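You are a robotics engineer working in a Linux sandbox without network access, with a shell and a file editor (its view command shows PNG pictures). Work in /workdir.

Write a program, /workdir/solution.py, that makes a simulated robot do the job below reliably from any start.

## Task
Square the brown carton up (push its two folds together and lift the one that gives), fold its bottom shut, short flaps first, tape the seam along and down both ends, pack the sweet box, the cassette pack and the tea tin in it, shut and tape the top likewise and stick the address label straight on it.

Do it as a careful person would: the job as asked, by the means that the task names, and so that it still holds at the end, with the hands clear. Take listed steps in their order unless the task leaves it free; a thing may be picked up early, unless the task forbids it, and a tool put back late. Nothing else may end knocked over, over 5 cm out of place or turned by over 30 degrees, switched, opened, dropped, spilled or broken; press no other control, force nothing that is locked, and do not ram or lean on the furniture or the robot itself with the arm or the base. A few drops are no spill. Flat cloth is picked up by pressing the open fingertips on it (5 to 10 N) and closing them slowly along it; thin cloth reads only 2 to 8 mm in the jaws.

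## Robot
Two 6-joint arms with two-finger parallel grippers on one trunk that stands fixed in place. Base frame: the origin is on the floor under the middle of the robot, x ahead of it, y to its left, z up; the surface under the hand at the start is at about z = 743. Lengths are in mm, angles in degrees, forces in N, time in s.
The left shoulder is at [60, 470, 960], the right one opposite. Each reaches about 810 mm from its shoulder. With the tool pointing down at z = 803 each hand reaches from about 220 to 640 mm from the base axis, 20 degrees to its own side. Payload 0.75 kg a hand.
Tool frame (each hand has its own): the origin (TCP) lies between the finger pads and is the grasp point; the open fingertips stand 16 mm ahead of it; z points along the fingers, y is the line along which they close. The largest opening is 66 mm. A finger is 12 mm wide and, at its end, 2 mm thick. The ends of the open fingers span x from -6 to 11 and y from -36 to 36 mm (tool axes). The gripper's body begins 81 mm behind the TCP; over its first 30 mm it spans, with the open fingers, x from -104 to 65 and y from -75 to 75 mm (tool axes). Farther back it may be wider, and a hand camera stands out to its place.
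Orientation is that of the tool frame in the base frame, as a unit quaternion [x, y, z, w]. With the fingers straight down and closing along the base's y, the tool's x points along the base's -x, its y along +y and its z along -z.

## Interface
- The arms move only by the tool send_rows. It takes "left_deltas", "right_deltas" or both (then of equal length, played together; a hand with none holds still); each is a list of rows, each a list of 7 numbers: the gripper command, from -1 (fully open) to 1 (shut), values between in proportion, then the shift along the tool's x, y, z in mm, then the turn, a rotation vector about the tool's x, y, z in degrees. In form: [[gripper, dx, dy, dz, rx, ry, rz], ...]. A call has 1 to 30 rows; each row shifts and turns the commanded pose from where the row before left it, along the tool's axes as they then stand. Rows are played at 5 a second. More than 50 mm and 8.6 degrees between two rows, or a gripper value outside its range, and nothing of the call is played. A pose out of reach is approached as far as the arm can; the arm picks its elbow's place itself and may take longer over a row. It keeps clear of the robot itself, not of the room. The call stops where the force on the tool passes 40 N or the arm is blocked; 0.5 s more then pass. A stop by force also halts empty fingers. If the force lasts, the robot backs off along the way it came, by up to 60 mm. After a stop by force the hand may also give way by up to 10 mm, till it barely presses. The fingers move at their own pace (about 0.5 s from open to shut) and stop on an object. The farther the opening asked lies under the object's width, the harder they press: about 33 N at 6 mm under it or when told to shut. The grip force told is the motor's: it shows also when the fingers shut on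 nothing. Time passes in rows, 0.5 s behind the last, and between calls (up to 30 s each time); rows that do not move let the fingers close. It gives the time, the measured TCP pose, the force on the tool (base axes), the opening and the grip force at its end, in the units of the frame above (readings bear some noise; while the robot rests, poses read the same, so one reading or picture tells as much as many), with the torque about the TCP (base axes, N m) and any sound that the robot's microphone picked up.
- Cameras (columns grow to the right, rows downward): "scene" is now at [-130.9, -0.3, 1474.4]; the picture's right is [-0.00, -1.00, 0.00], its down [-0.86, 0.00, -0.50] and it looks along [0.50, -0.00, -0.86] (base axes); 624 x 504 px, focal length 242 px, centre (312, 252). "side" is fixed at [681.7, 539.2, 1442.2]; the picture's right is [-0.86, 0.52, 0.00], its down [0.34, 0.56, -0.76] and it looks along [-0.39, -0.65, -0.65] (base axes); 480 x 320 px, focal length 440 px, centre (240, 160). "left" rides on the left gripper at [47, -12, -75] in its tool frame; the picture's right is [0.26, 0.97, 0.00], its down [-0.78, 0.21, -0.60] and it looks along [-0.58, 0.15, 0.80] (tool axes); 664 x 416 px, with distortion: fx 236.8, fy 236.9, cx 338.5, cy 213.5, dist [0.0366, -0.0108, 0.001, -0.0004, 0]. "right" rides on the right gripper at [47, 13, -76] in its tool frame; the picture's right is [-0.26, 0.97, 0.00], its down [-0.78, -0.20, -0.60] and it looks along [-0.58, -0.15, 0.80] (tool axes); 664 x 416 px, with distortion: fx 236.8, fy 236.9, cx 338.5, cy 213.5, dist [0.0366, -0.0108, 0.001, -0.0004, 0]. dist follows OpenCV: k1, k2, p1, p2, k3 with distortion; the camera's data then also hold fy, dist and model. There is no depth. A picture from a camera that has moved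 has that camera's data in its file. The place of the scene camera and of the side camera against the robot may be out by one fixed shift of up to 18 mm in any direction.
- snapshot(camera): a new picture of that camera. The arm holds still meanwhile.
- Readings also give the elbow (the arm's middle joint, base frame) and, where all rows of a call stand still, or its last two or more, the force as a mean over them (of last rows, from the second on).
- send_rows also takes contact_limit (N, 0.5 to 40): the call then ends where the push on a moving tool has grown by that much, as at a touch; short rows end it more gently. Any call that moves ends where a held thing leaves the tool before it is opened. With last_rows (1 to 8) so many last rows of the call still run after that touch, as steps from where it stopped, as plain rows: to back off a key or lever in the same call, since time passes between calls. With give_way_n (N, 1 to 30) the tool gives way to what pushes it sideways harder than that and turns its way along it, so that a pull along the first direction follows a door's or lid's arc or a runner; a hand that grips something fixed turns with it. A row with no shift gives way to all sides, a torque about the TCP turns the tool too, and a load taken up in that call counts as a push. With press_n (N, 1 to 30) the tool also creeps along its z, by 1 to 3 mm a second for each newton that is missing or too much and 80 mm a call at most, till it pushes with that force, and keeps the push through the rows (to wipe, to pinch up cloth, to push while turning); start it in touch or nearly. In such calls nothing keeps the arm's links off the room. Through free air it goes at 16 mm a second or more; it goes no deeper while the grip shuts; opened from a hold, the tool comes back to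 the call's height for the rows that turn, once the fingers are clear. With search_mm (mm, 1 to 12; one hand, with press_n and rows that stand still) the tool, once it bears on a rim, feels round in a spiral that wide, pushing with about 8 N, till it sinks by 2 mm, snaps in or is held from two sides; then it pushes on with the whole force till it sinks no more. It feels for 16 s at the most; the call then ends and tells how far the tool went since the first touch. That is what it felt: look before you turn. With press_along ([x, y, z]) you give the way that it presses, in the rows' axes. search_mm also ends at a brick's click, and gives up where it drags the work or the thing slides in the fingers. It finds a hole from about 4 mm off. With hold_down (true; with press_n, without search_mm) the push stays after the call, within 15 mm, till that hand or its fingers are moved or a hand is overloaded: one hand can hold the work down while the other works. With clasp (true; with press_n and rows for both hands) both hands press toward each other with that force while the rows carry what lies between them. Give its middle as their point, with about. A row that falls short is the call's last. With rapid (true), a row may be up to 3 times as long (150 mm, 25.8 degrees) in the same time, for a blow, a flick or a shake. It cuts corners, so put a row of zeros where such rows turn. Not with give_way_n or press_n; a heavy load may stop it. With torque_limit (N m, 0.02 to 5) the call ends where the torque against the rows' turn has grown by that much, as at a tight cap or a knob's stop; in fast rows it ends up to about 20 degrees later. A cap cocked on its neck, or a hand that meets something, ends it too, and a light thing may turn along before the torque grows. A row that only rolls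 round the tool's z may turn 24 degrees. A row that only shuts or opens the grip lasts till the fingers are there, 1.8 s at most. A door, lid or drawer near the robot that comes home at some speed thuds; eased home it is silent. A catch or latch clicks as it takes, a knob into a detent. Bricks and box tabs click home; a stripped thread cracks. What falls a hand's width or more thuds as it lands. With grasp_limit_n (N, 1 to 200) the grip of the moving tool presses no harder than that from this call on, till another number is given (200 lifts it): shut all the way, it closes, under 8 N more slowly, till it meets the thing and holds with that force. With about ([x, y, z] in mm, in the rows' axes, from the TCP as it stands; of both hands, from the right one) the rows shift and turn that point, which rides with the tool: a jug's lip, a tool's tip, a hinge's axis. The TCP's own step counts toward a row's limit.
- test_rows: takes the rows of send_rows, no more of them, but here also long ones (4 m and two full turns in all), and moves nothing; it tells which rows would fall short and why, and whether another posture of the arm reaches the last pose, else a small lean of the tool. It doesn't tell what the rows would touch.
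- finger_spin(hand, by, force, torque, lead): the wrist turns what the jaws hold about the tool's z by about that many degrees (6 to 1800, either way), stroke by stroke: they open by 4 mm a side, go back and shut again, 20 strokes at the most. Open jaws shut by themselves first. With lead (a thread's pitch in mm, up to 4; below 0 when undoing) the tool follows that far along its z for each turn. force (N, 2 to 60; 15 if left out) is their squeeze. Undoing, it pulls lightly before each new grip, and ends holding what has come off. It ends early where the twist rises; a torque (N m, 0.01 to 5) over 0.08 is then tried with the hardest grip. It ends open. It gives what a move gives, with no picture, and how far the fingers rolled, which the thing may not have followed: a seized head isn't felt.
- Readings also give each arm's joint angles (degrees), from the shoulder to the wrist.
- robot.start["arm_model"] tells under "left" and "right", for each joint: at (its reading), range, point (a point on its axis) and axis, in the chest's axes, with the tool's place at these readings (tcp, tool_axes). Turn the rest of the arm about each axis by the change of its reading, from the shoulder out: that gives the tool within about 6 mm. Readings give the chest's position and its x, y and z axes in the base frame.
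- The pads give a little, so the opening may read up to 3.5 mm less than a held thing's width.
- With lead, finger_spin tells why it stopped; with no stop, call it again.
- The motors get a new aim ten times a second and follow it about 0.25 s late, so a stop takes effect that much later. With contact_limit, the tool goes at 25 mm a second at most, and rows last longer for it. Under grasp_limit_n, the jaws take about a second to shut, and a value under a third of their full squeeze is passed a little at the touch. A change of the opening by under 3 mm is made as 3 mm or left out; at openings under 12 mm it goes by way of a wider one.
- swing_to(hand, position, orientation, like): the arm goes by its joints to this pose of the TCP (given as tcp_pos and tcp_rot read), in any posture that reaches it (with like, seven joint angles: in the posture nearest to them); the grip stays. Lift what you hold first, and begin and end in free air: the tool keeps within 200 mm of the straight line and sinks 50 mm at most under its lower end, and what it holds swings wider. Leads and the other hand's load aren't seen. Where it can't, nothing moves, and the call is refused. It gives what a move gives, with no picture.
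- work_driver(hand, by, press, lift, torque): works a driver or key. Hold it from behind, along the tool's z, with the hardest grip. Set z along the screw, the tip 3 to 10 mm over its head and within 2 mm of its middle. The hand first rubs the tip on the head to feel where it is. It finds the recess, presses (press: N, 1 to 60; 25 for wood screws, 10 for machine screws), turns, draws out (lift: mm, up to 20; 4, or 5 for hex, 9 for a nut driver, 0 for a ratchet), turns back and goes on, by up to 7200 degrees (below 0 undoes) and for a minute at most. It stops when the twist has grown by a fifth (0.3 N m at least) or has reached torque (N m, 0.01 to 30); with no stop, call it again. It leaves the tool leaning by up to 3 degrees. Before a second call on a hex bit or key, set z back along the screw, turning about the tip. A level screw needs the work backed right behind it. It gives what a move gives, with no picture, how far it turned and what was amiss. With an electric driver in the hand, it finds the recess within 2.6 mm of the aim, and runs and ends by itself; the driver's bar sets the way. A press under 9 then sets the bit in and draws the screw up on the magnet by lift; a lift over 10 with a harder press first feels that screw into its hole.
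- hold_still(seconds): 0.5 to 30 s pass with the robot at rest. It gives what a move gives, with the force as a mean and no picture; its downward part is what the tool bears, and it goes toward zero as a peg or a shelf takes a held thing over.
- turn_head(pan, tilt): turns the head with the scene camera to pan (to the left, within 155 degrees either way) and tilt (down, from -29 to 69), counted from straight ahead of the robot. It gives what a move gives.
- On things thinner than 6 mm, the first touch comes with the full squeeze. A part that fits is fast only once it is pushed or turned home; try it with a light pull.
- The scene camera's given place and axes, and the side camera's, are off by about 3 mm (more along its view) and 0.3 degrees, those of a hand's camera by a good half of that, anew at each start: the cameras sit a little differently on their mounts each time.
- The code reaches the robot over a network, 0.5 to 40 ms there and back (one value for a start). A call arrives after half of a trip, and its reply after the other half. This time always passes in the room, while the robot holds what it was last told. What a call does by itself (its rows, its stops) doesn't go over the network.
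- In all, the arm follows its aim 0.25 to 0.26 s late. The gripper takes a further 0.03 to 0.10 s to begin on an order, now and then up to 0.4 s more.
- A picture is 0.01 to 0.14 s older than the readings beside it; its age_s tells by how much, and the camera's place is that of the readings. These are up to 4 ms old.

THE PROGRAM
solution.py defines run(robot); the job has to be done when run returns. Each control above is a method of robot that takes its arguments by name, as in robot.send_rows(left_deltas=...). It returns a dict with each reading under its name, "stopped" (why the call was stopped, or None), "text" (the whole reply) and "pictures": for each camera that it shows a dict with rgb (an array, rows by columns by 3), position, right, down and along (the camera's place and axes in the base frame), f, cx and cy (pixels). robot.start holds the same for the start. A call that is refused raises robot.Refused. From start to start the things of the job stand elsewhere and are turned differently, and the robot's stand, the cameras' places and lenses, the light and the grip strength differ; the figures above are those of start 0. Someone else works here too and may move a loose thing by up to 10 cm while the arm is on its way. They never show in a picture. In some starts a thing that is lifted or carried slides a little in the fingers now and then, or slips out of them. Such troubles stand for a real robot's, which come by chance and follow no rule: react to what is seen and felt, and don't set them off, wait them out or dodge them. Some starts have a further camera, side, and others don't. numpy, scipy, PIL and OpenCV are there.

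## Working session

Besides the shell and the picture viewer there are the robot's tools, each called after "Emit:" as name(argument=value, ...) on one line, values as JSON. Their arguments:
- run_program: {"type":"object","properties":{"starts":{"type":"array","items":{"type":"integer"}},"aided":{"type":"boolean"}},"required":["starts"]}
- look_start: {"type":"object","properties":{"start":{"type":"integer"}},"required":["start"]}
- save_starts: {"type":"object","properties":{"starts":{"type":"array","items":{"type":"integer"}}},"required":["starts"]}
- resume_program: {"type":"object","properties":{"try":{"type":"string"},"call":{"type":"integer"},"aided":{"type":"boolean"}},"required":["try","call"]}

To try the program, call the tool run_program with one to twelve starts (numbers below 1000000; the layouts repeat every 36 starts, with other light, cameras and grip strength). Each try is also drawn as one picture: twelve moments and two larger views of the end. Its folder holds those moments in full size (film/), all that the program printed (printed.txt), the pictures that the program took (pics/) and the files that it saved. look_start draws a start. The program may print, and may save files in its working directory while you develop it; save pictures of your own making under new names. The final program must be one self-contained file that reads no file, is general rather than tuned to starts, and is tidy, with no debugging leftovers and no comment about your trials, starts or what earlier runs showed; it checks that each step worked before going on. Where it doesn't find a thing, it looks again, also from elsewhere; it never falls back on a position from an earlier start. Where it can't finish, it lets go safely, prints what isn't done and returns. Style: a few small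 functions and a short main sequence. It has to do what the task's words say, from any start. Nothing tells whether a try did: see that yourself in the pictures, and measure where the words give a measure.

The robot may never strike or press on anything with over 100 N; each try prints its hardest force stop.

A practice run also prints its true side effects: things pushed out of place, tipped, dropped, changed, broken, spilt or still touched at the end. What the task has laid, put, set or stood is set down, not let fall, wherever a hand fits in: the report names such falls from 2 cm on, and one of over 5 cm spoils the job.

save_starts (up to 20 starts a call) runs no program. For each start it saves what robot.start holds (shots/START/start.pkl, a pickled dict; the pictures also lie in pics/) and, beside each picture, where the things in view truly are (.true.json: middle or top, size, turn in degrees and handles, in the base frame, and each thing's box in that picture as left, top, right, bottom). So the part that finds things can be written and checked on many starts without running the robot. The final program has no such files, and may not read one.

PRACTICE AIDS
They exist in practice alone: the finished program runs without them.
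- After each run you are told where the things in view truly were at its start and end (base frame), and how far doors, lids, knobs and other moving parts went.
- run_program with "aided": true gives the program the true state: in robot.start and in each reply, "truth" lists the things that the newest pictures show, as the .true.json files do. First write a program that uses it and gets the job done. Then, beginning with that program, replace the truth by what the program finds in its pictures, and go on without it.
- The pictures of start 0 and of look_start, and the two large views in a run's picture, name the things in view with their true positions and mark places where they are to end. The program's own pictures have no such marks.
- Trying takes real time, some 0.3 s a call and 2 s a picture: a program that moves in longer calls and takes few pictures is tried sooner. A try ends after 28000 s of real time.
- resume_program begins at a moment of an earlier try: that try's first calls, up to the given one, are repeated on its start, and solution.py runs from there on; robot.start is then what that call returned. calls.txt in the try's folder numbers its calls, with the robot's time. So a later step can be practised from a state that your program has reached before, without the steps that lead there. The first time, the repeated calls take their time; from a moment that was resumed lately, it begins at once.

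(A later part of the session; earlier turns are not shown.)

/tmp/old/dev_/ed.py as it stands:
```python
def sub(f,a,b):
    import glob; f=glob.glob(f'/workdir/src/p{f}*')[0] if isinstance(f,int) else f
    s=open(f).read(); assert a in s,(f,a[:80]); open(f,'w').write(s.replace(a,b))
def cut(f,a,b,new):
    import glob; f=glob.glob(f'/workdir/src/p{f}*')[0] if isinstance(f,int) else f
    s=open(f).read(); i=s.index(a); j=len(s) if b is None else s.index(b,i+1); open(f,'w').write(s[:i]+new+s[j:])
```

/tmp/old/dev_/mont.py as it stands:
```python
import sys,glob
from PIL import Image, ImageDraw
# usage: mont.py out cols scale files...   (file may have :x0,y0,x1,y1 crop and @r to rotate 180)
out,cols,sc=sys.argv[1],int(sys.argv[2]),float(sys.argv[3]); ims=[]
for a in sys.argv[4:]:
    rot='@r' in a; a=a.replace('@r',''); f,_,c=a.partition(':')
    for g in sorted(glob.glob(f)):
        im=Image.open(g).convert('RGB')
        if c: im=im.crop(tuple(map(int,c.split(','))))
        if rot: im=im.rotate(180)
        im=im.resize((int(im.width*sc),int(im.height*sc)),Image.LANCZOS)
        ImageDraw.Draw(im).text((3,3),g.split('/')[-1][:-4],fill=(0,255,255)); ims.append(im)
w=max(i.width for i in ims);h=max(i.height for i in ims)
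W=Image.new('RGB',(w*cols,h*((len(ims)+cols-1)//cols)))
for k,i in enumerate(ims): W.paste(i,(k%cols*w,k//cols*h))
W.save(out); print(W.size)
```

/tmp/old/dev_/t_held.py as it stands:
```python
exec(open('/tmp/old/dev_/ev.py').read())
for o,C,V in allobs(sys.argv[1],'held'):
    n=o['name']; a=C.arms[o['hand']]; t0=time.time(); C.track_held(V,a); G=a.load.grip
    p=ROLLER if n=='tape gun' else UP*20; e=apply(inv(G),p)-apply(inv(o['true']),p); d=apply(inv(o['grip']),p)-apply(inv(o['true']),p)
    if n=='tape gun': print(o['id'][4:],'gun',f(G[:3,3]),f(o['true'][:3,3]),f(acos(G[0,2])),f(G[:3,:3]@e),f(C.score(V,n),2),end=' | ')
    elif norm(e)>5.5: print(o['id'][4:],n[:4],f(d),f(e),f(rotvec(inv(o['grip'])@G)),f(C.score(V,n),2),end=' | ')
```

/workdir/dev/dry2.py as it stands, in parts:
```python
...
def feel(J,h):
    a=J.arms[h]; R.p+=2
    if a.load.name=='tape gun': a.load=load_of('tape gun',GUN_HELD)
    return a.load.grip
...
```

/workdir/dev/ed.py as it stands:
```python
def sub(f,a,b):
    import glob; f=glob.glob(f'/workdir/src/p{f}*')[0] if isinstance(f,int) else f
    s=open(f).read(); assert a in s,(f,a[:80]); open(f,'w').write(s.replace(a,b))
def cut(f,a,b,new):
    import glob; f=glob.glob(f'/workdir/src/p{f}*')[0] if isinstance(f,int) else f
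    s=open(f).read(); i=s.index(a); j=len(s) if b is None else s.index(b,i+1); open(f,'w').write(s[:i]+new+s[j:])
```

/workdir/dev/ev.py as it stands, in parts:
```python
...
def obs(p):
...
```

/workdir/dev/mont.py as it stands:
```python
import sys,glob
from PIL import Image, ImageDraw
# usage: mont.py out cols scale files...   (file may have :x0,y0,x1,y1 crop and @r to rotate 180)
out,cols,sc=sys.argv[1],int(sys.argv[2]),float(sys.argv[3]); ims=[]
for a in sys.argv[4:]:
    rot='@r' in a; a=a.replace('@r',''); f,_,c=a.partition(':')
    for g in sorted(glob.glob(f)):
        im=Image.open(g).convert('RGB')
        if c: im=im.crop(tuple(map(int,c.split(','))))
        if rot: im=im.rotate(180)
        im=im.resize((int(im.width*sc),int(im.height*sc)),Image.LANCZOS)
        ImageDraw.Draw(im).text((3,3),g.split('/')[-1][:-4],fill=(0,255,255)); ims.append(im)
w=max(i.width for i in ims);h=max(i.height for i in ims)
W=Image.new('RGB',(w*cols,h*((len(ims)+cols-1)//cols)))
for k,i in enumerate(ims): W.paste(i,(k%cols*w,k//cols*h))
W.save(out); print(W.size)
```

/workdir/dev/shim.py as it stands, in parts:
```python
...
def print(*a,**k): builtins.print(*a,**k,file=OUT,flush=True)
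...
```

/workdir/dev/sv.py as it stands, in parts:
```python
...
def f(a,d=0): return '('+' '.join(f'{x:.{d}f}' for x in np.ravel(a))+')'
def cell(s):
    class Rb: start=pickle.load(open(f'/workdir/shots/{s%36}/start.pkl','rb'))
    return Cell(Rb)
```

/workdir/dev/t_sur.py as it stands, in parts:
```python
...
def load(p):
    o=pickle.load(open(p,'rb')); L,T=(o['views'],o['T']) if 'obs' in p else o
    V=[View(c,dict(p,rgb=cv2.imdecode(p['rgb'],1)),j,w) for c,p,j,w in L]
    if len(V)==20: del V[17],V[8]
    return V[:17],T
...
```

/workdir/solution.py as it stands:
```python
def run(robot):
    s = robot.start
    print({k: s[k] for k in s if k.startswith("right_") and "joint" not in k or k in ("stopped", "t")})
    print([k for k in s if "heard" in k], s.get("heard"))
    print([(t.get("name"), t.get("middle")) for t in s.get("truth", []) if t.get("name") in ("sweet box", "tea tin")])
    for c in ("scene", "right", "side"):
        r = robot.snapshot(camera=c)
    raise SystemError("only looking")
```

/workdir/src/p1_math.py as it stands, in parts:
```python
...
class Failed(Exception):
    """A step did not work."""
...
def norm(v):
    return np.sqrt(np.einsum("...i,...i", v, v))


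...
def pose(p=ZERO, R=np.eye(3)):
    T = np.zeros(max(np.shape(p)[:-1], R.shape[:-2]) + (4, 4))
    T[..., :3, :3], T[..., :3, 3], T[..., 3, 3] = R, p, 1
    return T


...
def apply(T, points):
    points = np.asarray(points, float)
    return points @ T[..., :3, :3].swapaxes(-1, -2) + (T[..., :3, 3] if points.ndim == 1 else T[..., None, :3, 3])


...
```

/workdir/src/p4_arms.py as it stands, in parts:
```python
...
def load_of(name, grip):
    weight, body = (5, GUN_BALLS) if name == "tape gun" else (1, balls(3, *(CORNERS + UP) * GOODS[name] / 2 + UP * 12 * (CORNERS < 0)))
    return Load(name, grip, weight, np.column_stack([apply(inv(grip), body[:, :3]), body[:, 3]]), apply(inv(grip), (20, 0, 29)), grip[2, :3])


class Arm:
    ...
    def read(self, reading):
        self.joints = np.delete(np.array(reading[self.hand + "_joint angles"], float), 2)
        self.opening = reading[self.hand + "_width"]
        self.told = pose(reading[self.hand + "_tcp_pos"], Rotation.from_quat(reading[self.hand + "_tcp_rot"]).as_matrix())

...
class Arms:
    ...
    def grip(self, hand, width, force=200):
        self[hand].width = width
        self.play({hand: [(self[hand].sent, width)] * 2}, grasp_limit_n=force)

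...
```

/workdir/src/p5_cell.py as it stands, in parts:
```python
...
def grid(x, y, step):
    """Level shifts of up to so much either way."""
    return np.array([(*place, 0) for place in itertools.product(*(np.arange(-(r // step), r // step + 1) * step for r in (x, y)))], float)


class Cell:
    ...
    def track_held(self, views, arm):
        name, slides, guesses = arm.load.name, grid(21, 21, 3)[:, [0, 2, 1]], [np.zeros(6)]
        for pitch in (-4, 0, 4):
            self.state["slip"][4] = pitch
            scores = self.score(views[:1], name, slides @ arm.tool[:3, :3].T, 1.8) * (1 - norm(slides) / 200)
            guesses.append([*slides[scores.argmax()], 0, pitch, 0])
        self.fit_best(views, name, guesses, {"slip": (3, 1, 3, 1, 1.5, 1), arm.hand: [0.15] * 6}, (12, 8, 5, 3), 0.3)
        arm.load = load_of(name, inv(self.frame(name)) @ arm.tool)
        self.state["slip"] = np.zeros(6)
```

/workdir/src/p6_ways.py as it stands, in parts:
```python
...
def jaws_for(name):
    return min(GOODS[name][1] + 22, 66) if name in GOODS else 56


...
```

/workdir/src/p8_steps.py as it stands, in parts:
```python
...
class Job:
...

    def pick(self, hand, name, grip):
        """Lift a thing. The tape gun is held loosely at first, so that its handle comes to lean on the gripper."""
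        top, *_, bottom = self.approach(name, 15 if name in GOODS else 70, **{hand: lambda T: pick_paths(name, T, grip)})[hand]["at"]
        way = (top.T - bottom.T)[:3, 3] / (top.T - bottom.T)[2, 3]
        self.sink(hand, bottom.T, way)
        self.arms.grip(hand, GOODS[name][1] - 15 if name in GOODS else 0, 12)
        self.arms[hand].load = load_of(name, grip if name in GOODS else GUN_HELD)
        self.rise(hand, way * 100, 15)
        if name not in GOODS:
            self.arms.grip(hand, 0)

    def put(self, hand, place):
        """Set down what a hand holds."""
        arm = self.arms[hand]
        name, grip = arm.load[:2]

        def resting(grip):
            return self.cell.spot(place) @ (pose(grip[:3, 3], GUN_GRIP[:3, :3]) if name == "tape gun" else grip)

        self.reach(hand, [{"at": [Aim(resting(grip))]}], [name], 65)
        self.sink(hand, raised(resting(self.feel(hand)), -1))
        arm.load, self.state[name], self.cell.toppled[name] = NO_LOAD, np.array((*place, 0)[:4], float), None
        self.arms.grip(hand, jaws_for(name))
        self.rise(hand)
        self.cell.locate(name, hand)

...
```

Emit:
resume_program(try="131_start405", call=75, aided=true)

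```text
start 405: the program crashed; ended at 172 s after 3 calls; force stops 0; side effects: pc tea is still touched; pc tapes is still touched; picture: runs/133_start405/film.png
truly, at the start (base frame, mm): brown carton middle [302.0, -318.0, 732.0], turned -73.0 degrees; sweet box middle [380.0, -128.0, 749.0], turned -10.0 degrees; brown carton inside top [257.0, -332.0, 809.0], turned -73.0 degrees; cassette pack middle [360.0, 113.0, 766.0], turned 176.0 degrees; tea tin middle [334.0, -1.0, 766.0], turned 135.0 degrees; address label middle [485.0, -13.0, 806.0], turned -96.0 degrees; brown carton back top flap middle [432.0, -436.0, 741.0], turned to 0.0 degrees (shut 90.0, open 0.0); brown carton back wall middle [345.0, -462.0, 741.0], turned to 178.0 degrees (shut 90.0, open 0.0); label feeder middle [523.0, -17.0, 768.0], turned -96.0 degrees; brown carton left top flap middle [376.0, -260.0, 739.0], turned to 0.0 degrees (shut 90.0, open 0.0); brown carton left wall middle [292.0, -285.0, 739.0], turned to 2.0 degrees (shut 90.0, open 0.0); brown carton leaflet middle [631.0, -397.0, 863.0], turned -105.0 degrees; brown carton back bottom flap middle [257.0, -488.0, 741.0], turned to 0.0 degrees (shut 90.0, open 0.0); brown carton front top flap middle [390.0, -292.0, 732.0], turned to 0.0 degrees (shut 90.0, open 0.0); brown carton left bottom flap middle [208.0, -310.0, 739.0], turned to 0.0 degrees (shut 90.0, open 0.0); brown carton front bottom flap middle [215.0, -344.0, 732.0], turned to 0.0 degrees (shut 90.0, open 0.0)
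truly, at the end (base frame, mm): sweet box middle [256.0, 33.0, 808.0], turned 95.0 degrees; brown carton inside top [257.0, -332.0, 809.0], turned -73.0 degrees; cassette pack middle [53.0, -84.0, 868.0], turned 151.0 degrees; tea tin middle [204.0, 80.0, 763.0], turned 115.0 degrees; address label middle [485.0, -13.0, 806.0], turned -96.0 degrees; brown carton left wall middle [292.0, -285.0, 739.0], turned to 2.0 degrees (shut 90.0, open 0.0); brown carton left bottom flap middle [208.0, -310.0, 739.0], turned to 0.0 degrees (shut 90.0, open 0.0); label feeder middle [523.0, -17.0, 768.0], turned -96.0 degrees; brown carton left top flap middle [376.0, -260.0, 739.0], turned to 0.0 degrees (shut 90.0, open 0.0); brown carton front bottom flap middle [215.0, -344.0, 732.0], turned to 0.0 degrees (shut 90.0, open 0.0)
truly, parts that move: brown carton back top flap turns from 90 (shut) to 0 (open) degrees: 0 at the start, 0 to 0 on the way, 0 at the end; brown carton back wall turns from 90 (shut) to 0 (open) degrees: 178 at the start, 178 to 178 on the way, 178 at the end; brown carton left top flap turns from 90 (shut) to 0 (open) degrees: 0 at the start, 0 to 0 on the way, 0 at the end; brown carton left wall turns from 90 (shut) to 0 (open) degrees: 2 at the start, 2 to 2 on the way, 2 at the end; brown carton back bottom flap turns from 90 (shut) to 0 (open) degrees: 0 at the start, 0 to 0 on the way, 0 at the end; brown carton front top flap turns from 90 (shut) to 0 (open) degrees: 0 at the start, 0 to 0 on the way, 0 at the end; brown carton left bottom flap turns from 90 (shut) to 0 (open) degrees: 0 at the start, 0 to 0 on the way, 0 at the end; brown carton front bottom flap turns from 90 (shut) to 0 (open) degrees: 0 at the start, 0 to 0 on the way, 0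 at the end
{'stopped': 'stopped in row 7 (right hand): the held thing left the tool; the commanded pose is now the measured one', 't': 172.1, 'right_tcp_pos': [147.0, 60.3, 914.7], 'right_tcp_rot': [0.925, -0.379, 0.003, -0.019], 'right_wrist_force': [-0.5, -1.7, -0.7], 'right_torque': [0.06, 0.02, -0.01], 'right_width': 29.4, 'right_grip_force': 0.0, 'right_elbow': [96.9, -239.0, 1156.8]}
[] None
[('sweet box', None), ('tea tin', None)]
Traceback (most recent call last):
  File "solution.py", line 8, in run
    raise SystemError("only looking")
SystemError: only looking
```

```bash
cd /workdir && cp bak/final131.py solution.py; ls runs/132_start405/pics; python3 dev/mont.py v/a.png 2 1 runs/132_start405/pics/00[1-9]*.png
```

```text
097_scene.json
097_scene.png
098_right.json
098_right.png
099_side.json
099_side.pngTraceback (most recent call last):
  File "/workdir/dev/mont.py", line 13, in <module>
    w=max(i.width for i in ims);h=max(i.height for i in ims)
ValueError: max() iterable argument is empty
```

View /workdir/v/a.png

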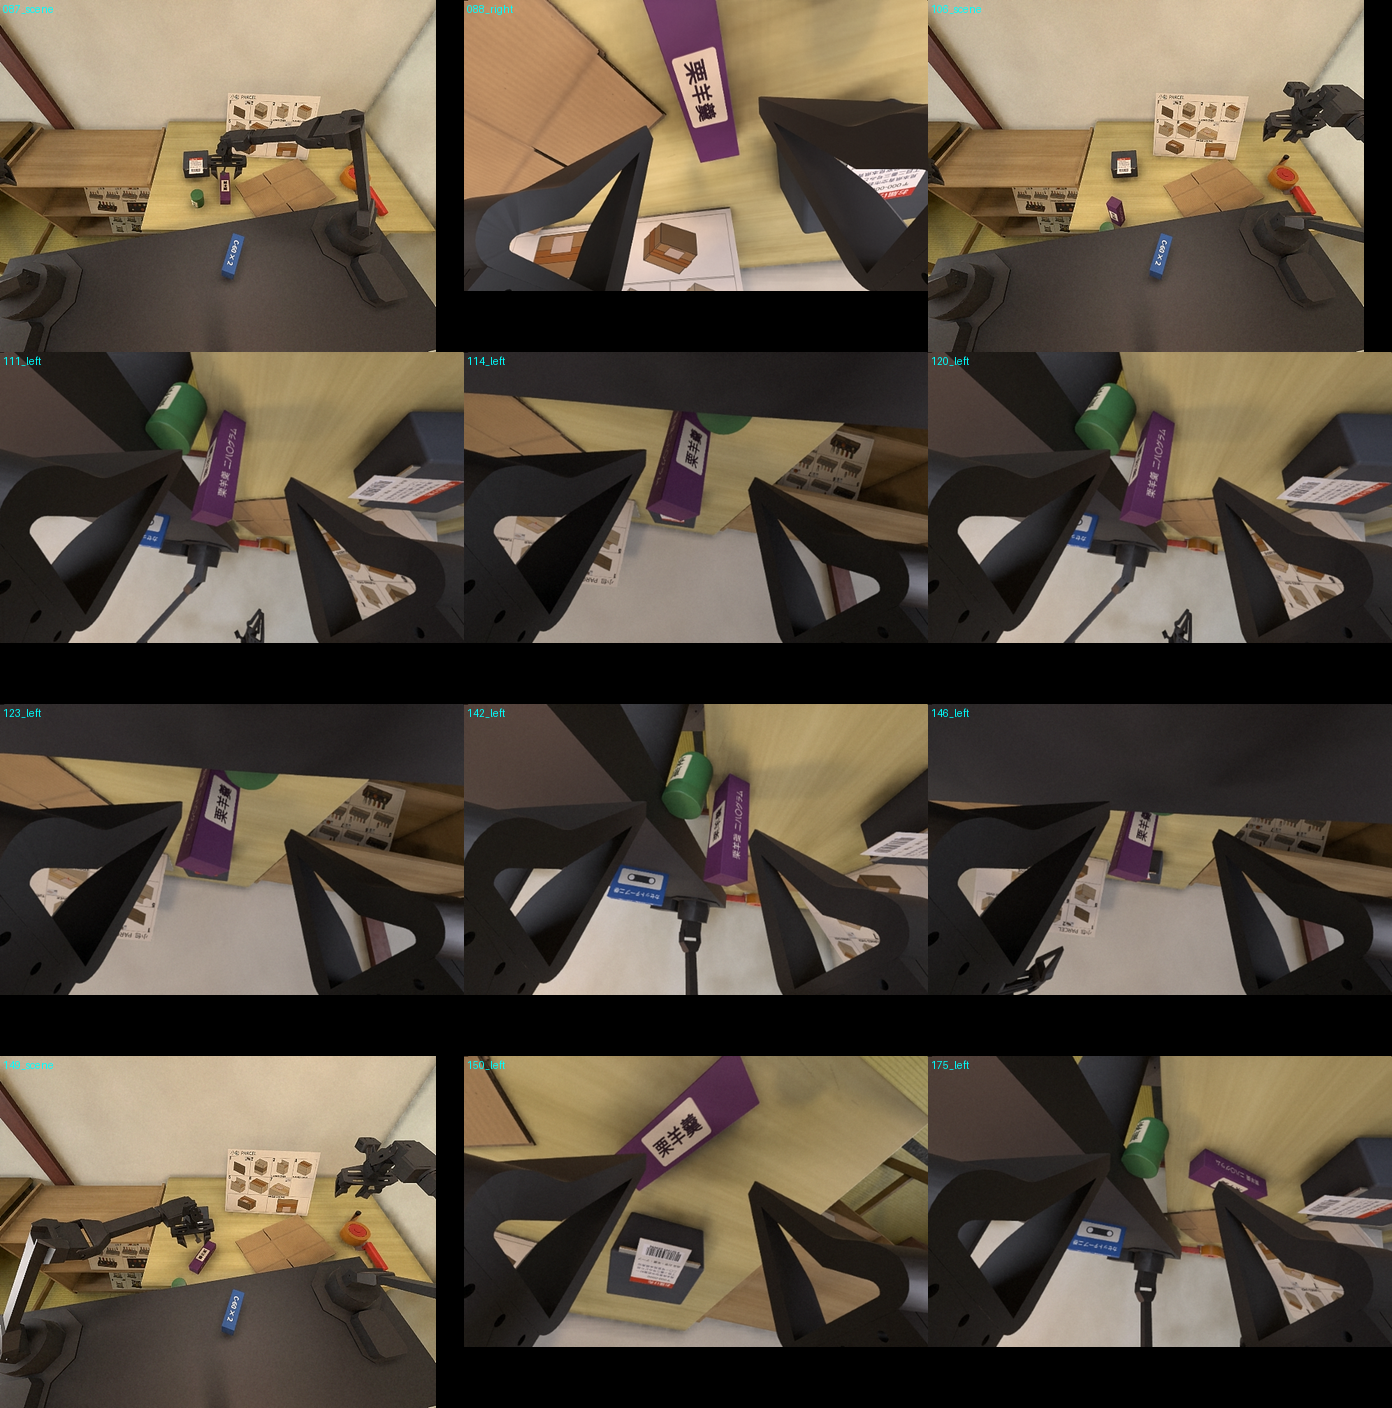

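```bash
cd /workdir && python3 dev/mont.py v/a.png 2 0.9 runs/132_start405/pics/*.png runs/131_start405/pics/088_right.png
```

```text
(1194, 906)
```

View /workdir/v/a.png

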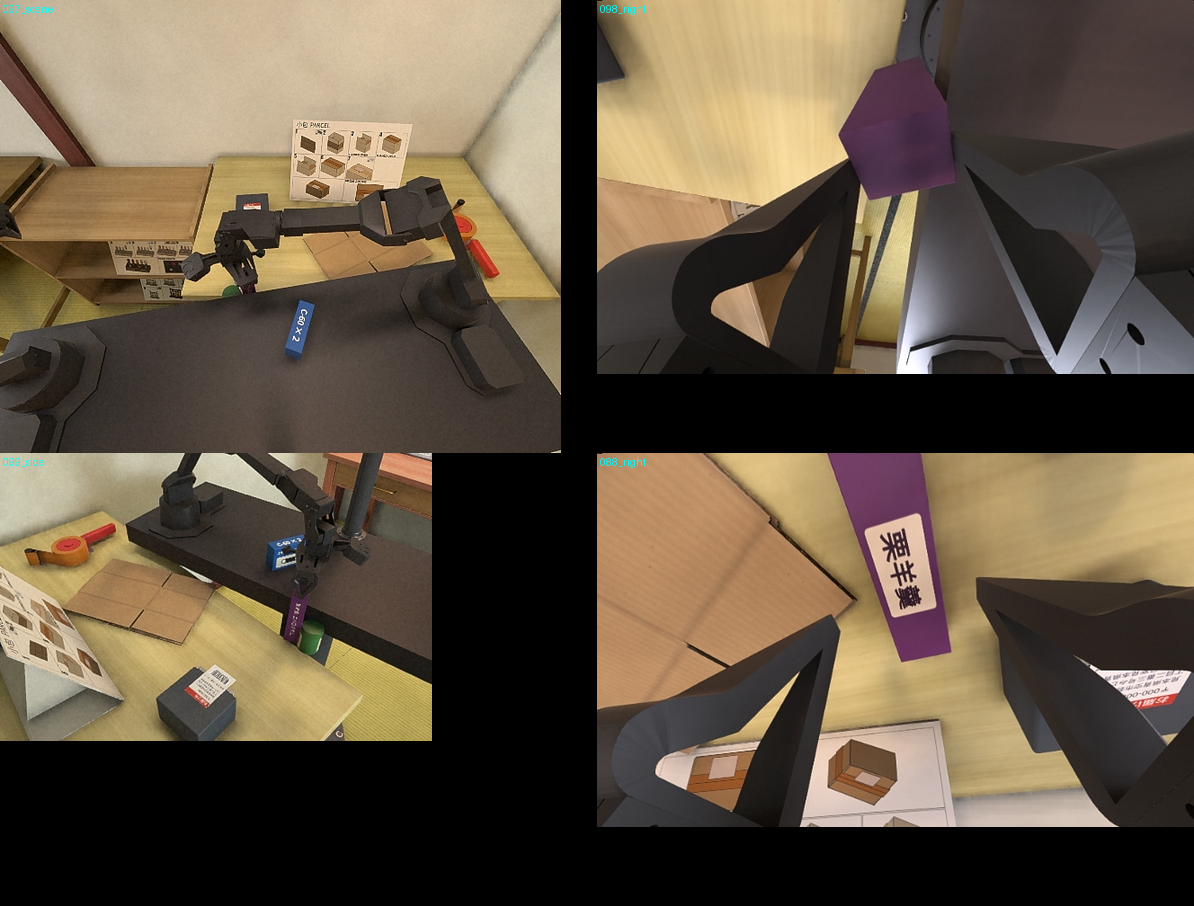

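```bash
cd /workdir && cat > solution.py <<'EOF'
def run(robot):
    s = robot.start
    print({k: s[k] for k in s if k.startswith("right_t") or k in ("stopped", "t", "right_width")})
    for c in ("scene", "right", "side"):
        r = robot.snapshot(camera=c)
    raise SystemError("only looking")
EOF
```

```text
(no output)
```

Emit:
resume_program(try="131_start405", call=72)

```text
start 405: the program crashed; ended at 161 s after 3 calls; force stops 0; side effects: pc sweet is still touched; pc tapes is still touched; picture: runs/134_start405/film.png
truly, at the start (base frame, mm): brown carton middle [302.0, -318.0, 732.0], turned -73.0 degrees; sweet box middle [380.0, -128.0, 749.0], turned -10.0 degrees; brown carton inside top [257.0, -332.0, 809.0], turned -73.0 degrees; cassette pack middle [360.0, 113.0, 766.0], turned 176.0 degrees; tea tin middle [334.0, -1.0, 766.0], turned 135.0 degrees; address label middle [485.0, -13.0, 806.0], turned -96.0 degrees; brown carton back top flap middle [432.0, -436.0, 741.0], turned to 0.0 degrees (shut 90.0, open 0.0); brown carton back wall middle [345.0, -462.0, 741.0], turned to 178.0 degrees (shut 90.0, open 0.0); label feeder middle [523.0, -17.0, 768.0], turned -96.0 degrees; brown carton left top flap middle [376.0, -260.0, 739.0], turned to 0.0 degrees (shut 90.0, open 0.0); brown carton left wall middle [292.0, -285.0, 739.0], turned to 2.0 degrees (shut 90.0, open 0.0); brown carton leaflet middle [631.0, -397.0, 863.0], turned -105.0 degrees; brown carton back bottom flap middle [257.0, -488.0, 741.0], turned to 0.0 degrees (shut 90.0, open 0.0); brown carton front top flap middle [390.0, -292.0, 732.0], turned to 0.0 degrees (shut 90.0, open 0.0); brown carton left bottom flap middle [208.0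, -310.0, 739.0], turned to 0.0 degrees (shut 90.0, open 0.0); brown carton front bottom flap middle [215.0, -344.0, 732.0], turned to 0.0 degrees (shut 90.0, open 0.0)
truly, at the end (base frame, mm): brown carton middle [302.0, -318.0, 732.0], turned -73.0 degrees; sweet box middle [444.0, -138.0, 749.0], turned -8.0 degrees; brown carton inside top [257.0, -332.0, 809.0], turned -73.0 degrees; cassette pack middle [53.0, -84.0, 868.0], turned 151.0 degrees; tea tin middle [334.0, -1.0, 766.0], turned 135.0 degrees; address label middle [485.0, -13.0, 806.0], turned -96.0 degrees; brown carton left top flap middle [376.0, -260.0, 739.0], turned to 0.0 degrees (shut 90.0, open 0.0); brown carton front top flap middle [390.0, -292.0, 732.0], turned to 0.0 degrees (shut 90.0, open 0.0); brown carton left wall middle [292.0, -285.0, 739.0], turned to 2.0 degrees (shut 90.0, open 0.0); label feeder middle [523.0, -17.0, 768.0], turned -96.0 degrees; brown carton left bottom flap middle [208.0, -310.0, 739.0], turned to 0.0 degrees (shut 90.0, open 0.0); brown carton back top flap middle [432.0, -436.0, 741.0], turned to 0.0 degrees (shut 90.0, open 0.0); brown carton back wall middle [345.0, -462.0, 741.0], turned to 178.0 degrees (shut 90.0, open 0.0); brown carton leaflet middle [631.0, -397.0, 863.0], turned -105.0 degrees; brown carton back bottom flap middle [257.0, -488.0, 741.0], turned to 0.0 degrees (shut 90.0, open 0.0)
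truly, parts that move: brown carton back top flap turns from 90 (shut) to 0 (open) degrees: 0 at the start, 0 to 0 on the way, 0 at the end; brown carton back wall turns from 90 (shut) to 0 (open) degrees: 178 at the start, 178 to 178 on the way, 178 at the end; brown carton left top flap turns from 90 (shut) to 0 (open) degrees: 0 at the start, 0 to 0 on the way, 0 at the end; brown carton left wall turns from 90 (shut) to 0 (open) degrees: 2 at the start, 2 to 2 on the way, 2 at the end; brown carton back bottom flap turns from 90 (shut) to 0 (open) degrees: 0 at the start, 0 to 0 on the way, 0 at the end; brown carton front top flap turns from 90 (shut) to 0 (open) degrees: 0 at the start, 0 to 0 on the way, 0 at the end; brown carton left bottom flap turns from 90 (shut) to 0 (open) degrees: 0 at the start, 0 to 0 on the way, 0 at the end; brown carton front bottom flap turns from 90 (shut) to 0 (open) degrees: 0 at the start, 0 to 0 on the way, 0 at the end
{'stopped': None, 't': 160.7, 'right_tcp_pos': [377.4, -128.8, 758.8], 'right_tcp_rot': [0.084, 0.996, -0.002, 0.004], 'right_torque': [0.08, -0.01, -0.02], 'right_width': 43.6}
Traceback (most recent call last):
  File "solution.py", line 6, in run
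    raise SystemError("only looking")
SystemError: only looking
```

```bash
cd /workdir && cp bak/final131.py solution.py; python3 dev/mont.py v/a.png 2 0.9 runs/134_start405/pics/*.png runs/131_start405/pics/087_scene.png
```

```text
(1194, 906)
```

View /workdir/v/a.png

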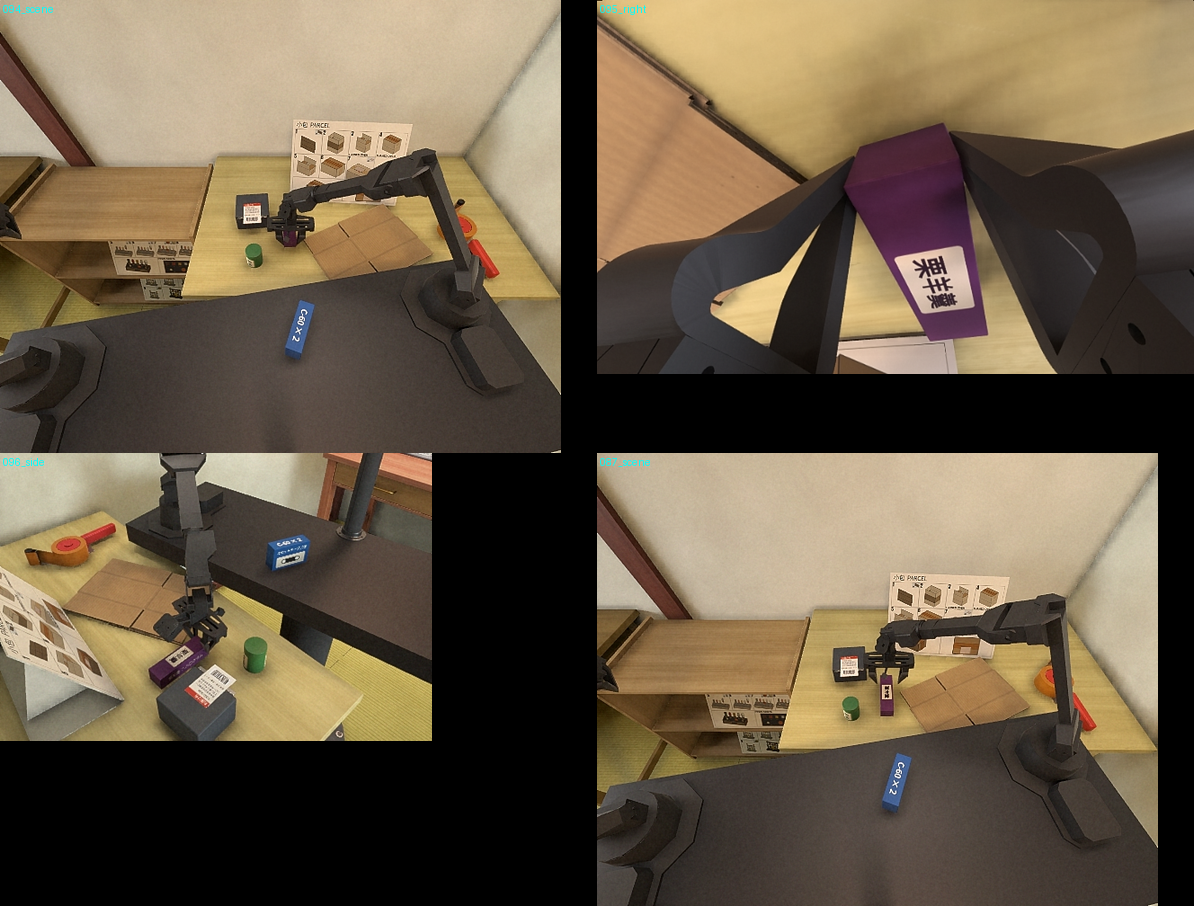

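```bash
cd /workdir; cat dev/ev.py; cat dev/t_loc.py; cat dev/harness.py; ls dev | tr '\n' ' '
```

```text
exec(open('/workdir/dev/sv.py').read())
import copy
def obs(p):
    if not p.endswith('pkl'): r,n=p.split('/'); p=glob.glob(f'/workdir/runs/{r.replace("_","_start")}/obs{int(n):03d}.pkl')[0]
    o=pickle.load(open(p,'rb')); o['id']=p.split('/')[-2].replace('start','')+'/'+str(int(p[-7:-4]))
    if o['kind']=='survey': return o,None,None
    C=cell(0); b=copy.deepcopy(o['before']); C.state.update(b.pop('state')); C.__dict__.update(b); C.toppled={k:v if isinstance(v,tuple) else (90,0) if v and k in GOODS else None for k,v in C.toppled.items()}
    if 'lower' in b:
        C.flipped=b['lower']>0; C.taped=o['step'] in(11,20,21) or o['step']==12 and not C.flipped
        if C.taped or C.flipped: C.state['square'][0]=90
    if o['kind']=='held': o['loads'][o['hand']]=(o['name'],GUN_HELD if o['name']=='tape gun' else o['grip'])
    for h,(n,g) in o['loads'].items(): C.arms[h].load=load_of(n,g) if n else NO_LOAD
    V=[View(c,dict(p,rgb=cv2.imdecode(p['rgb'],1)),j,w) for c,p,j,w in o['views']]
    for h in SIDE: C.arms[h].joints=V[0].joints[h]; C.arms[h].opening=V[0].widths[h]
    return o,C,V
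def allobs(pat,kind,names=None):
    for p in sorted(glob.glob(f'/workdir/runs/{pat}*/obs*.pkl')):
        o=pickle.load(open(p,'rb'))
        if o['kind']==kind and (not names or o['name'] in names) and len(o['true']): yield obs(p)
def errs(C,o): return {k:C.state[k]-v for k,v in o['true'].items()}
def why(C,hand,paths,parts,load=NO_LOAD,top=4):
    out=[]
    for i,path in enumerate(paths):
        k,Q=C.arms.rate(hand,path,parts,load); aims=[a for l in path.values() for a in l]; m,r=arm_balls(hand,Q,max(a.width or 0 for a in aims),load.balls); D=distance(m,parts)-r-5
        L=np.minimum(Q-LOWEST,HIGHEST-Q); c={f'q{L.min(0).argmin()+1}@{L.min(1).argmin()}/{len(Q)}':L.min(),f'ball{D.min(0).argmin()}{f(m.reshape(-1,3)[D.argmin()])}':D.min()/2,'low':(m[...,2]-r)[:,:BODY_BALLS].min()-C.state['table'][3],'swing':(90-abs(np.diff(Q[:,3],prepend=Q[0,3])).max())/5,'q5~0':abs(Q[:,4]).min()-5}
        out.append((k,f'#{i}:'+' '.join(f'{n}={v:.0f}' for n,v in c.items() if v<6)))
    return ' | '.join(s for k,s in sorted(out,reverse=True)[:top])
def layout(s):
    C=cell(s); S=pickle.load(open(f'/workdir/dev/st/L{s}.pkl','rb')); C.state.update(S); C.wood=BROWN; return C
exec(open('/workdir/dev/ev.py').read())
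import collections
S=collections.defaultdict(list); t0=time.time(); rnd=np.random.default_rng(1); D=float(sys.argv[2]); N=0
for o,C,V in allobs(sys.argv[1],'locate'):
    n=o['name']; a=rnd.uniform(0,360); C.state[n][:3]+=D*np.array([cos(a),sin(a),rnd.uniform(-.1,.1)])*rnd.uniform(.3,1); N+=1
    sc=C.track(V,n); E=errs(C,o); e=E[n]; e[2]*=n!='tea tin'
    nu=max(norm((forward(v.camera,v.joints[v.camera]+C.state[v.camera])-forward(v.camera,v.joints[v.camera]+C.errors[v.camera]))[:3,3]) for v in V[1:]) if len(V)>1 else 0
    S[n[:5]].append((norm(e[:2]),abs(e[2]),abs(E.get('square',[0])[0]),np.abs(E.get('flaps',0)).max(),nu,sc))
    if norm(e[:2])>9 or abs(e[2])>3 or np.abs(E.get('flaps',0)).max()>12 or sc<.33 or nu>6: print(o['id'],o['step'],n[:4],*map(f,E.values()),f(sc,2),f(nu))
for k,v in sorted(S.items()): print(k,len(v),f(np.median(v,0),1),f(np.max(v,0)[:5]),f(np.min(v,0)[5:],2))
print((time.time()-t0)/N)
import base64,copy
STAMP=[0]; LOG=[]; VIEWS=[]
def fresh(n0): return {k:t for k,t in R.T.items() if t['n']>n0}
def cstate(C): return dict(state=copy.deepcopy(C.state),**{k:copy.deepcopy(v) for k,v in C.__dict__.items() if k not in('state','arms','robot','views')})
_snap=Cell.snap
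def snap(C,c):
    v=_snap(C,c); VIEWS.append((c,dict(v.picture,rgb=cv2.imencode('.jpg',v.rgb,[1,96,cv2.IMWRITE_JPEG_SAMPLING_FACTOR,0x111111])[1]),v.joints,v.widths)); return v
Cell.snap=snap
def loads(C): return {h:(C.arms[h].load.name,C.arms[h].load.grip) for h in SIDE}
def keep(**k): LOG.append(0); pickle.dump(dict(k,views=VIEWS[:],step=STAMP[0],call=R.n,loads=loads(J.cell)),open(f'obs{len(LOG):03d}.pkl','wb')); VIEWS.clear()
_loc,_held,_sur=Cell.locate,Cell.locate_held,Cell.survey
def survey(C):
    _sur(C); keep(kind='survey',T=R.T,after=cstate(C))
    E={n:[(C.state[k]-v)[:3] for k,v in true_state(C,R.T,n).items() if k==n] for n in THINGS}
    print(' dz',f(C.state['table'][3]-R.T['sweet box']['foot_top_z'][0],1),*[n[:4]+f(e) for n,e in E.items() if np.abs(e).max(initial=0)>3.5])
def locate(C,n,*h,**k):
    n0=R.n; VIEWS.clear(); before=cstate(C); trouble=None; out=None
    try: out=_loc(C,n,*h,**k)
    except Failed as e: trouble=e
    T=fresh(n0); ts=true_state(C,T,n) if T else {}; keep(kind='locate',name=n,kw=k,before=before,after=cstate(C),T=T,true=ts)
    E={k:C.state[k]-v for k,v in ts.items()}; bad=any(abs(e[:2 if n=='tea tin' else 4]).max()>(20 if k=='flaps' else 12) for k,e in E.items() if not(k=='flaps' and C.taped)); mv=norm(C.state[n][:2]-before['state'][n][:2])
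    if mv>25: print(f'[o{len(LOG)} {n[:4]} moved {mv:.0f}]',end=' ')
    if VERB or bad or trouble: print(f'  o{len(LOG)}',n[:5],*[f(v[:3] if k==n else v) for k,v in ts.items()],*(['err',*map(f,E.values())] if bad and TRUTH<2 else []),trouble or '')
    if TRUTH>1 or TRUTH and (bad or trouble): C.state.update(ts)
    elif trouble: raise trouble
    return out
def held(C,h):
    n,g=C.arms[h].load[:2]; n0=R.n; VIEWS.clear(); before=cstate(C); _held(C,h); G=C.arms[h].load.grip; T=fresh(n0); t=true_grip(C,T,h,n,G); keep(kind='held',name=n,hand=h,grip=g,got=G,before=before,T=T,true=t)
    p=ROLLER if n=='tape gun' else UP*20; e=apply(inv(G),p)-apply(inv(t),p); d=apply(inv(G),p)-apply(inv(g),p)
    if norm(e)>9 or norm(d)>12: print(f'  o{len(LOG)} held',n[:5],'slid',f(d),'err',f(e),end=' ')
Cell.locate,Cell.locate_held,Cell.survey=locate,held,survey
_rec=Job.recover
def recover(J,n,h):
    C=J.cell; n0=R.n; VIEWS.clear(); before=cstate(C)
    try: _rec(J,n,h)
    finally: T=fresh(n0); t=T.get(TN.get(n,n),{}); keep(kind='seek',name=n,before=before,T=T,true={}); print(f'  o{len(LOG)} sought',n[:5],f(C.state[n]),C.toppled.get(n),*[t.get(k,'') for k in('centre','yaw','tilt')])
Job.recover=recover
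_sk=Cell.seek
def seek(C,V,n): s=_sk(C,V,n); print(f'[seek {s:.2f}',C.toppled[n],end='] '); return s
Cell.seek=seek
_ro=Cell.rolled
def rolled(C,fl):
    n0=R.n; VIEWS.clear(); before=cstate(C); ok=_ro(C,fl); T=fresh(n0); ts=true_state(C,T,'carton'); keep(kind='locate',name='carton',kw={},before=before,after=cstate(C),T=T,true=ts)
    print('r'+f((C.state['carton']-before['state']['carton'])[:3])+'!'*(not ok),end=' '); return ok
Cell.rolled=rolled
_tg=Cell.tape_gaps
def tg(C):
    g=_tg(C)
    if len(g): print('[gaps',len(g),f(g[[0,-1]]-END),end='] ')
    return g
Cell.tape_gaps=tg
_tf=Cell.track_flaps
def tf(C,V,b):
    a=C.state['flaps'].copy(); _tf(C,V,b)
    if np.abs(a-C.state['flaps']).max()>15: print('[flaps',f(a),f(C.state['flaps']),end='] ')
Cell.track_flaps=tf
_ta=Cell.tucked_angle
def ta(C,k): a=_ta(C,k); print(f't{a}',end=' '); return a
Cell.tucked_angle=ta
def mark(J,*tag):
    x=[R.T.get('left wall',{}).get('now')]; a=J.arms['right']
    if a.load.name=='tape gun':
        g=true_grip(J.cell,R.T,'right','tape gun',a.load.grip); C=J.cell; B=C.spot(true_state(C,fresh(R.n-1),'carton')['carton'])@inv(J.floor())@C.frame('carton'); x=['rol',f(apply(inv(B)@a.tool@inv(g),ROLLER)-UP*LID),R.T['red tape gun']['tilt'],f(g[:3,3]),a.opening]
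    print(' m',*tag,R.n,*[f(R.last[h+'_wrist_force'])+f((J.arms[h].tool-J.arms[h].aim)[:3,3]) for h in SIDE],*x)
Job.mark=mark
_gr=Job.ground
def ground(J,P):
    Q=_gr(J,P); print('g'+f([(Q[h]['feel'][0].T-P[h]['feel'][0].T)[2,3] for h in P]),end=' '); return Q
Job.ground=ground
_lg=Job.let_go
def let_go(J,hs):
    import sys; e=sys.exc_info()[1]; print('FAILED',str(e)[:70],*[fr.name for fr in traceback.extract_tb(e.__traceback__)][1:4]); J.cell.snap('scene'); FAILS.append(0)
    if len(FAILS)>MAXF: raise KeyError('too many failures')
    _lg(J,hs)
Job.let_go=let_go; FAILS=[]
_call=Arms.call; JL=[]
def call(A,c,**k):
    r=_call(A,c,**k)
    for h in SIDE:
        a=A[h]
        if h+'_deltas' in k: JL.append((h,R.n,STAMP[0],a.load.weight,norm(a.force),a.sent,a.joints,a.meant,a.way,False))
    return r
Arms.call=call
_le=Arms.learn
def learn(A,*hs):
    for h in hs: a=A[h]; JL.append((h,R.n,STAMP[0],a.load.weight,norm(a.force),a.sent,a.joints,a.meant,a.way,True))
    _le(A,*hs)
Arms.learn=learn
_fo=Arms.follow
def follow(A,paths,**legs):
    for k,v in legs.items():
        if STAMP[0] in FILM:
            P={h:p[k] for h,p in paths.items() if k in p}; n=len([*P.values()][0])
            for i in range(0,n,EVERY):
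                A.move(v,**{h:p[i:i+EVERY] for h,p in P.items()}); n0=R.n; R.snapshot(camera='side' if SIDECAM else 'scene'); A['right'].load.name or print(*map(f,true_state(J.cell,fresh(n0),'carton').values()),end=''); mark(J,k,i)
            if k=='near': A.learn(*P)
            continue
        _fo(A,paths,**{k:v})
        if STAMP[0] in MARK: mark(J,k)
Arms.follow=follow
_Plan=Plan
def Plan(C):
    global PLAN
    if CK: PLAN=_Plan.__new__(_Plan); PLAN.__dict__.update(CK['plan'],cell=C)
    else: PLAN=_Plan(C); print(f' plan {PLAN.rating:.0f}',f(PLAN.gun),f(PLAN.square),f(PLAN.tape))
    return PLAN
_seq=sequence
def sequence(job):
    global J
    J=job; C=job.cell
    if CK:
        C.state.update(CK['cell'].pop('state')); C.__dict__.update(CK['cell']); job.__dict__.update(CK['job'])
        for h in SIDE:
            a=job.arms[h]; a.__dict__.update(CK[h]); a.load=Load(*a.load)
    for i,step in enumerate(_seq(job)):
        if CK and i<CK['i']: continue
        if i>=STOP: return
        STAMP[0]=i; print(f'{i}:{step[1].__name__}@{R.n+(CK["n"] if CK else 0)}',end=' ')
        if i: pickle.dump(dict(i=i,n=R.n+(CK['n'] if CK else 0),cell=cstate(C),job={k:v for k,v in job.__dict__.items() if k not in('cell','arms','state')},plan={k:v for k,v in PLAN.__dict__.items() if k!='cell'},**{h:{k:tuple(v) if k=='load' else v for k,v in job.arms[h].__dict__.items() if k!='state'} for h in SIDE}),open(f'ck{i}.pkl','wb'))
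        yield step
_run=globals().get('run')
def run(robot):
    global R,SIDECAM
    try: robot.snapshot(camera='side'); SIDECAM=True
    except Exception: SIDECAM=False
    R=Rec(robot); R.n=int(SIDECAM); t0=time.process_time()
    try:
        if _run: _run(R)
        else:
            for what,step,*a in sequence(Job(R)): step(*a)
    except Failed as e: print('FAILED',e,[fr.name for fr in traceback.extract_tb(e.__traceback__)][1:])
    except Exception as e: print(repr(e),[(x.name,x.lineno) for x in traceback.extract_tb(e.__traceback__)][-4:])
    R.snapshot(camera='scene'); SIDECAM and R.snapshot(camera='side'); R.turn_head(pan=150,tilt=0); R.snapshot(camera='scene')
    pickle.dump(JL,open('joints.pkl','wb')); print('cpu',round(time.process_time()-t0),'t',R.last.get('t'))
ba.py bot1.py box1.py cal1.py cal2.py cal3.py dims.pkl dog.py down.py dry.py dry2.py e_1.py e_2.py e_3.py e_4.py e_cal.py e_label_ok.py e_pack_ok.py e_short_ok.py e_sq.py e_sq_ok.py e_sqvar.py e_survey.py e_tape1.py e_tape_ok.py e_thr.py e_top.py ed.py ends.py ev.py gun1.py harness.py idx.py jl.py kin.py lay.py lg.py lib0.py mkst.py mont.py near.py ob.py obm.py off.py ol.py plan_test.py rect.py shim.py st stands.py stiff.py survey_test.py sv.py t_cell.py t_col.py t_col2.py t_drift.py t_flap.py t_flap0.py t_flap1.py t_flap2.py t_fr.py t_held.py t_loc.py t_pass.py t_seek.py t_show.py t_state.py t_sur.py top.py truth.py views.py vis.py x_down.py 
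```

```bash
cd /workdir && cat dev/t_held.py; cat > dev/t_held2.py <<'EOF'
exec(open('/workdir/dev/ev.py').read())
import collections
S=collections.defaultdict(list); t0=time.time(); rnd=np.random.default_rng(1); D=float(sys.argv[2]); N=0
for pat in sys.argv[1].split(','):
  for p in sorted(glob.glob(f'/workdir/runs/{pat}*/obs*.pkl')):
    if pickle.load(open(p,'rb'))['kind']!='held': continue
    o,C,V=obs(p); n=o['name']; a=C.arms[o['hand']]; g=o['grip']; N+=1
    if D and n=='tea tin': continue
    d=D*rnd.choice([-1,1])*rnd.uniform(.55,1)*(.8 if n[0]=='c' else 1); g0=pose(X*d)@g; a.load=load_of(n,g0)
    C.track_held(V,a); G=a.load.grip; pt=ROLLER if n=='tape gun' else UP*20
    e=apply(inv(G),pt)-apply(inv(o['true']),pt); e0=apply(inv(o['got']),pt)-apply(inv(o['true']),pt); s=norm((G-g0)[:3,3])
    S[n].append((norm(e),norm(e0),s))
    if (s<25 if D else norm(e)>max(9,norm(e0)+3) or s>22): print(o['id'],n[:5],f(d),'slid',f(s),'err',f(e),f(e0))
for k,v in sorted(S.items()): print(k,len(v),f(np.median(v,0),1),f(np.max(v,0)),f(np.min(v,0)))
print((time.time()-t0)/N)
EOF
python3 - <<'EOF'
exec(open('/workdir/dev/ed.py').read())
sub(5,"name, slides, guesses = arm.load.name, grid(21, 21, 3)[:, [0, 2, 1]], [np.zeros(6)]","name, slides, guesses = arm.load.name, grid(72, 21, 3)[:, [0, 2, 1]] @ arm.load.grip[:3, :3], [np.zeros(6)]")
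sub(5,"(1 - norm(slides) / 200)","(1 - np.minimum(norm(slides), 30) / 200)")
EOF
export OMP_NUM_THREADS=1; (timeout 500 python3 dev/t_held2.py 129,130 0 > /tmp/a.txt 2>&1 & timeout 500 python3 dev/t_held2.py 129,130 68 > /tmp/b.txt 2>&1; wait); tail -30 /tmp/a.txt; echo; tail -40 /tmp/b.txt
```

```text
exec(open('/workdir/dev/ev.py').read())
for o,C,V in allobs(sys.argv[1],'held'):
    n=o['name']; a=C.arms[o['hand']]; t0=time.time(); C.track_held(V,a); G=a.load.grip
    p=ROLLER if n=='tape gun' else UP*20; e=apply(inv(G),p)-apply(inv(o['true']),p); d=apply(inv(o['grip']),p)-apply(inv(o['true']),p)
    if n=='tape gun': print(o['id'][4:],'gun',f(G[:3,3]),f(o['true'][:3,3]),f(acos(G[0,2])),f(G[:3,:3]@e),f(C.score(V,n),2),end=' | ')
    elif norm(e)>5.5: print(o['id'][4:],n[:4],f(d),f(e),f(rotvec(inv(o['grip'])@G)),f(C.score(V,n),2),end=' | ')
130_2011/35 tape  (0) slid (2) err (7 4 -7) (1 5 -5)
cassette pack 46 (2.6 2.6 2.2) (7 7 7) (1 1 1)
sweet box 46 (3.1 3.1 3.7) (9 11 10) (1 1 1)
tape gun 99 (4.9 5.3 3.9) (22 27 11) (2 2 1)
tea tin 46 (3.6 3.6 2.8) (7 7 11) (1 1 1)
0.19855272920825814

129_2032/29 tape  (-58) slid (8) err (25 3 44) (4 1 -6)
129_2063/42 tape  (-57) slid (9) err (24 4 40) (-0 4 -9)
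129_2063/80 tape  (-54) slid (3) err (24 5 46) (-1 0 -3)
130_369/67 tape  (-55) slid (4) err (25 -0 50) (2 -1 -3)
130_381/3 casse (30) slid (24) err (1 1 -1) (-4 2 0)
130_383/9 sweet (39) slid (2) err (-28 -3 29) (3 -2 8)
cassette pack 46 (3.0 2.6 42.5) (8 7 57) (1 1 24)
sweet box 46 (3.8 3.1 51.1) (107 11 72) (1 1 2)
tape gun 99 (5.8 5.3 51.8) (130 27 74) (2 2 3)
0.1658400503391958
```

```bash
cd /workdir && python3 - <<'EOF'
exec(open('/workdir/dev/ed.py').read())
sub(8,'''        """Lift a thing. The tape gun is held loosely at first, so that its handle comes to lean on the gripper."""''',
'''        """Lift a thing if it sits right in the jaws. The tape gun is held loosely at first, so that its handle comes to lean on the gripper."""''')
sub(8,'''        self.arms[hand].load = load_of(name, grip if name in GOODS else GUN_HELD)
''','''        self.arms[hand].load = load_of(name, grip)
        if norm((self.feel(hand) - grip)[:3, 3]) > 20:
            self.release(hand)
            raise Failed(f"the {name} has shifted under the hand")
        self.arms[hand].load = load_of(name, grip if name in GOODS else GUN_HELD)
''')
sub(8,'''    def pick(self, hand, name, grip):''','''    def release(self, hand):
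        name, self.arms[hand].load = self.arms[hand].load.name, NO_LOAD
        self.arms.grip(hand, jaws_for(name))

    def pick(self, hand, name, grip):''')
sub(8,'''        arm = self.arms[hand]
        name, grip = arm.load[:2]
''','''        name, grip = self.arms[hand].load[:2]
''')
sub(8,'''        arm.load, self.state[name], self.cell.toppled[name] = NO_LOAD, np.array((*place, 0)[:4], float), None
        self.arms.grip(hand, jaws_for(name))
''','''        self.state[name], self.cell.toppled[name] = np.array((*place, 0)[:4], float), None
        self.release(hand)
''')
EOF
cat runs/1[0-3]*/out.txt | tr '\n' ' ' | grep -o "[a-z ]\{4\} moved" | sort | uniq -c; cat runs/1[12]*/out.txt runs/130*/out.txt | grep -o "FAILED.*" | sed 's/[0-9]\+/N/g' | cut -c1-130 | sort | uniq -c | sort -rn | head -30; OMP_NUM_THREADS=1 timeout 100 python3 dev/dry2.py 3 | cut -c1-300
```

```text
     71 cart moved
      4 cass moved
     45 hing moved
      1 swee moved
      2 tea  moved
     20 FAILED the right hand does not get at the tape gun shove_gun handle_gun approach
     12 FAILED the right arm finds no free way drop reach travel
      9 FAILED the tape has gaps tape
      8 FAILED stopped in row N (right hand): the arm was blocked; the commanded pose fetch_gun bring pick
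      6 FAILED the right hand does not get at the tape gun pick approach reach
      5 FAILED the tape gun is not where it should be fetch_gun bring approach
      5 FAILED the right hand does not get at the tape gun fetch_gun shove_gun handle_gun
      4 FAILED the tea tin is not where it should be shelve pick rise
      4 FAILED the left hand does not get at the carton drag approach reach
      4 FAILED stopped in row N (right hand): the arm was blocked; the commanded pose fetch_gun bring approach
      3 FAILED the tape gun is not where it should be return_gun put reach
      3 FAILED the tape gun is not where it should be fetch_gun bring pick
      2 FAILED the sweet box is not where it should be shelve pick rise
      2 FAILED the flaps do not stay folded bend check_flaps
      2 FAILED the cassette pack is not where it should be shelve pick rise
      2 FAILED stopped in row N (right hand): the arm was blocked; the commanded pose tape attempt fetch_gun
      1 FAILED the tea tin is not where it should be shelve put locate
      1 FAILED the tea tin is not where it should be pack bring pick
      1 FAILED the tape gun is not where it should be shove_gun handle_gun approach
      1 FAILED the tape gun is not where it should be return_gun put sink
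      1 FAILED the tape gun is not where it should be pick approach locate
      1 FAILED the tape gun is not to be found drop recover recover
      1 FAILED the tape gun is not to be found drop attempt recover
      1 FAILED the right hand does not get at the tape gun tape attempt fetch_gun
      1 FAILED the right hand does not get at the tape gun drop attempt pick
      1 FAILED the right hand does not get at the sweet box shelve pick approach
      1 FAILED the left hand does not get at the tea tin shelve pick approach
      1 FAILED the flaps do not stay folded tape shut check_flaps
      1 FAILED the carton is not where it should be tape shut fold
      1 FAILED the carton is not where it should be bend slide approach
3 ok (3) lab(0 -50 0) 6
```

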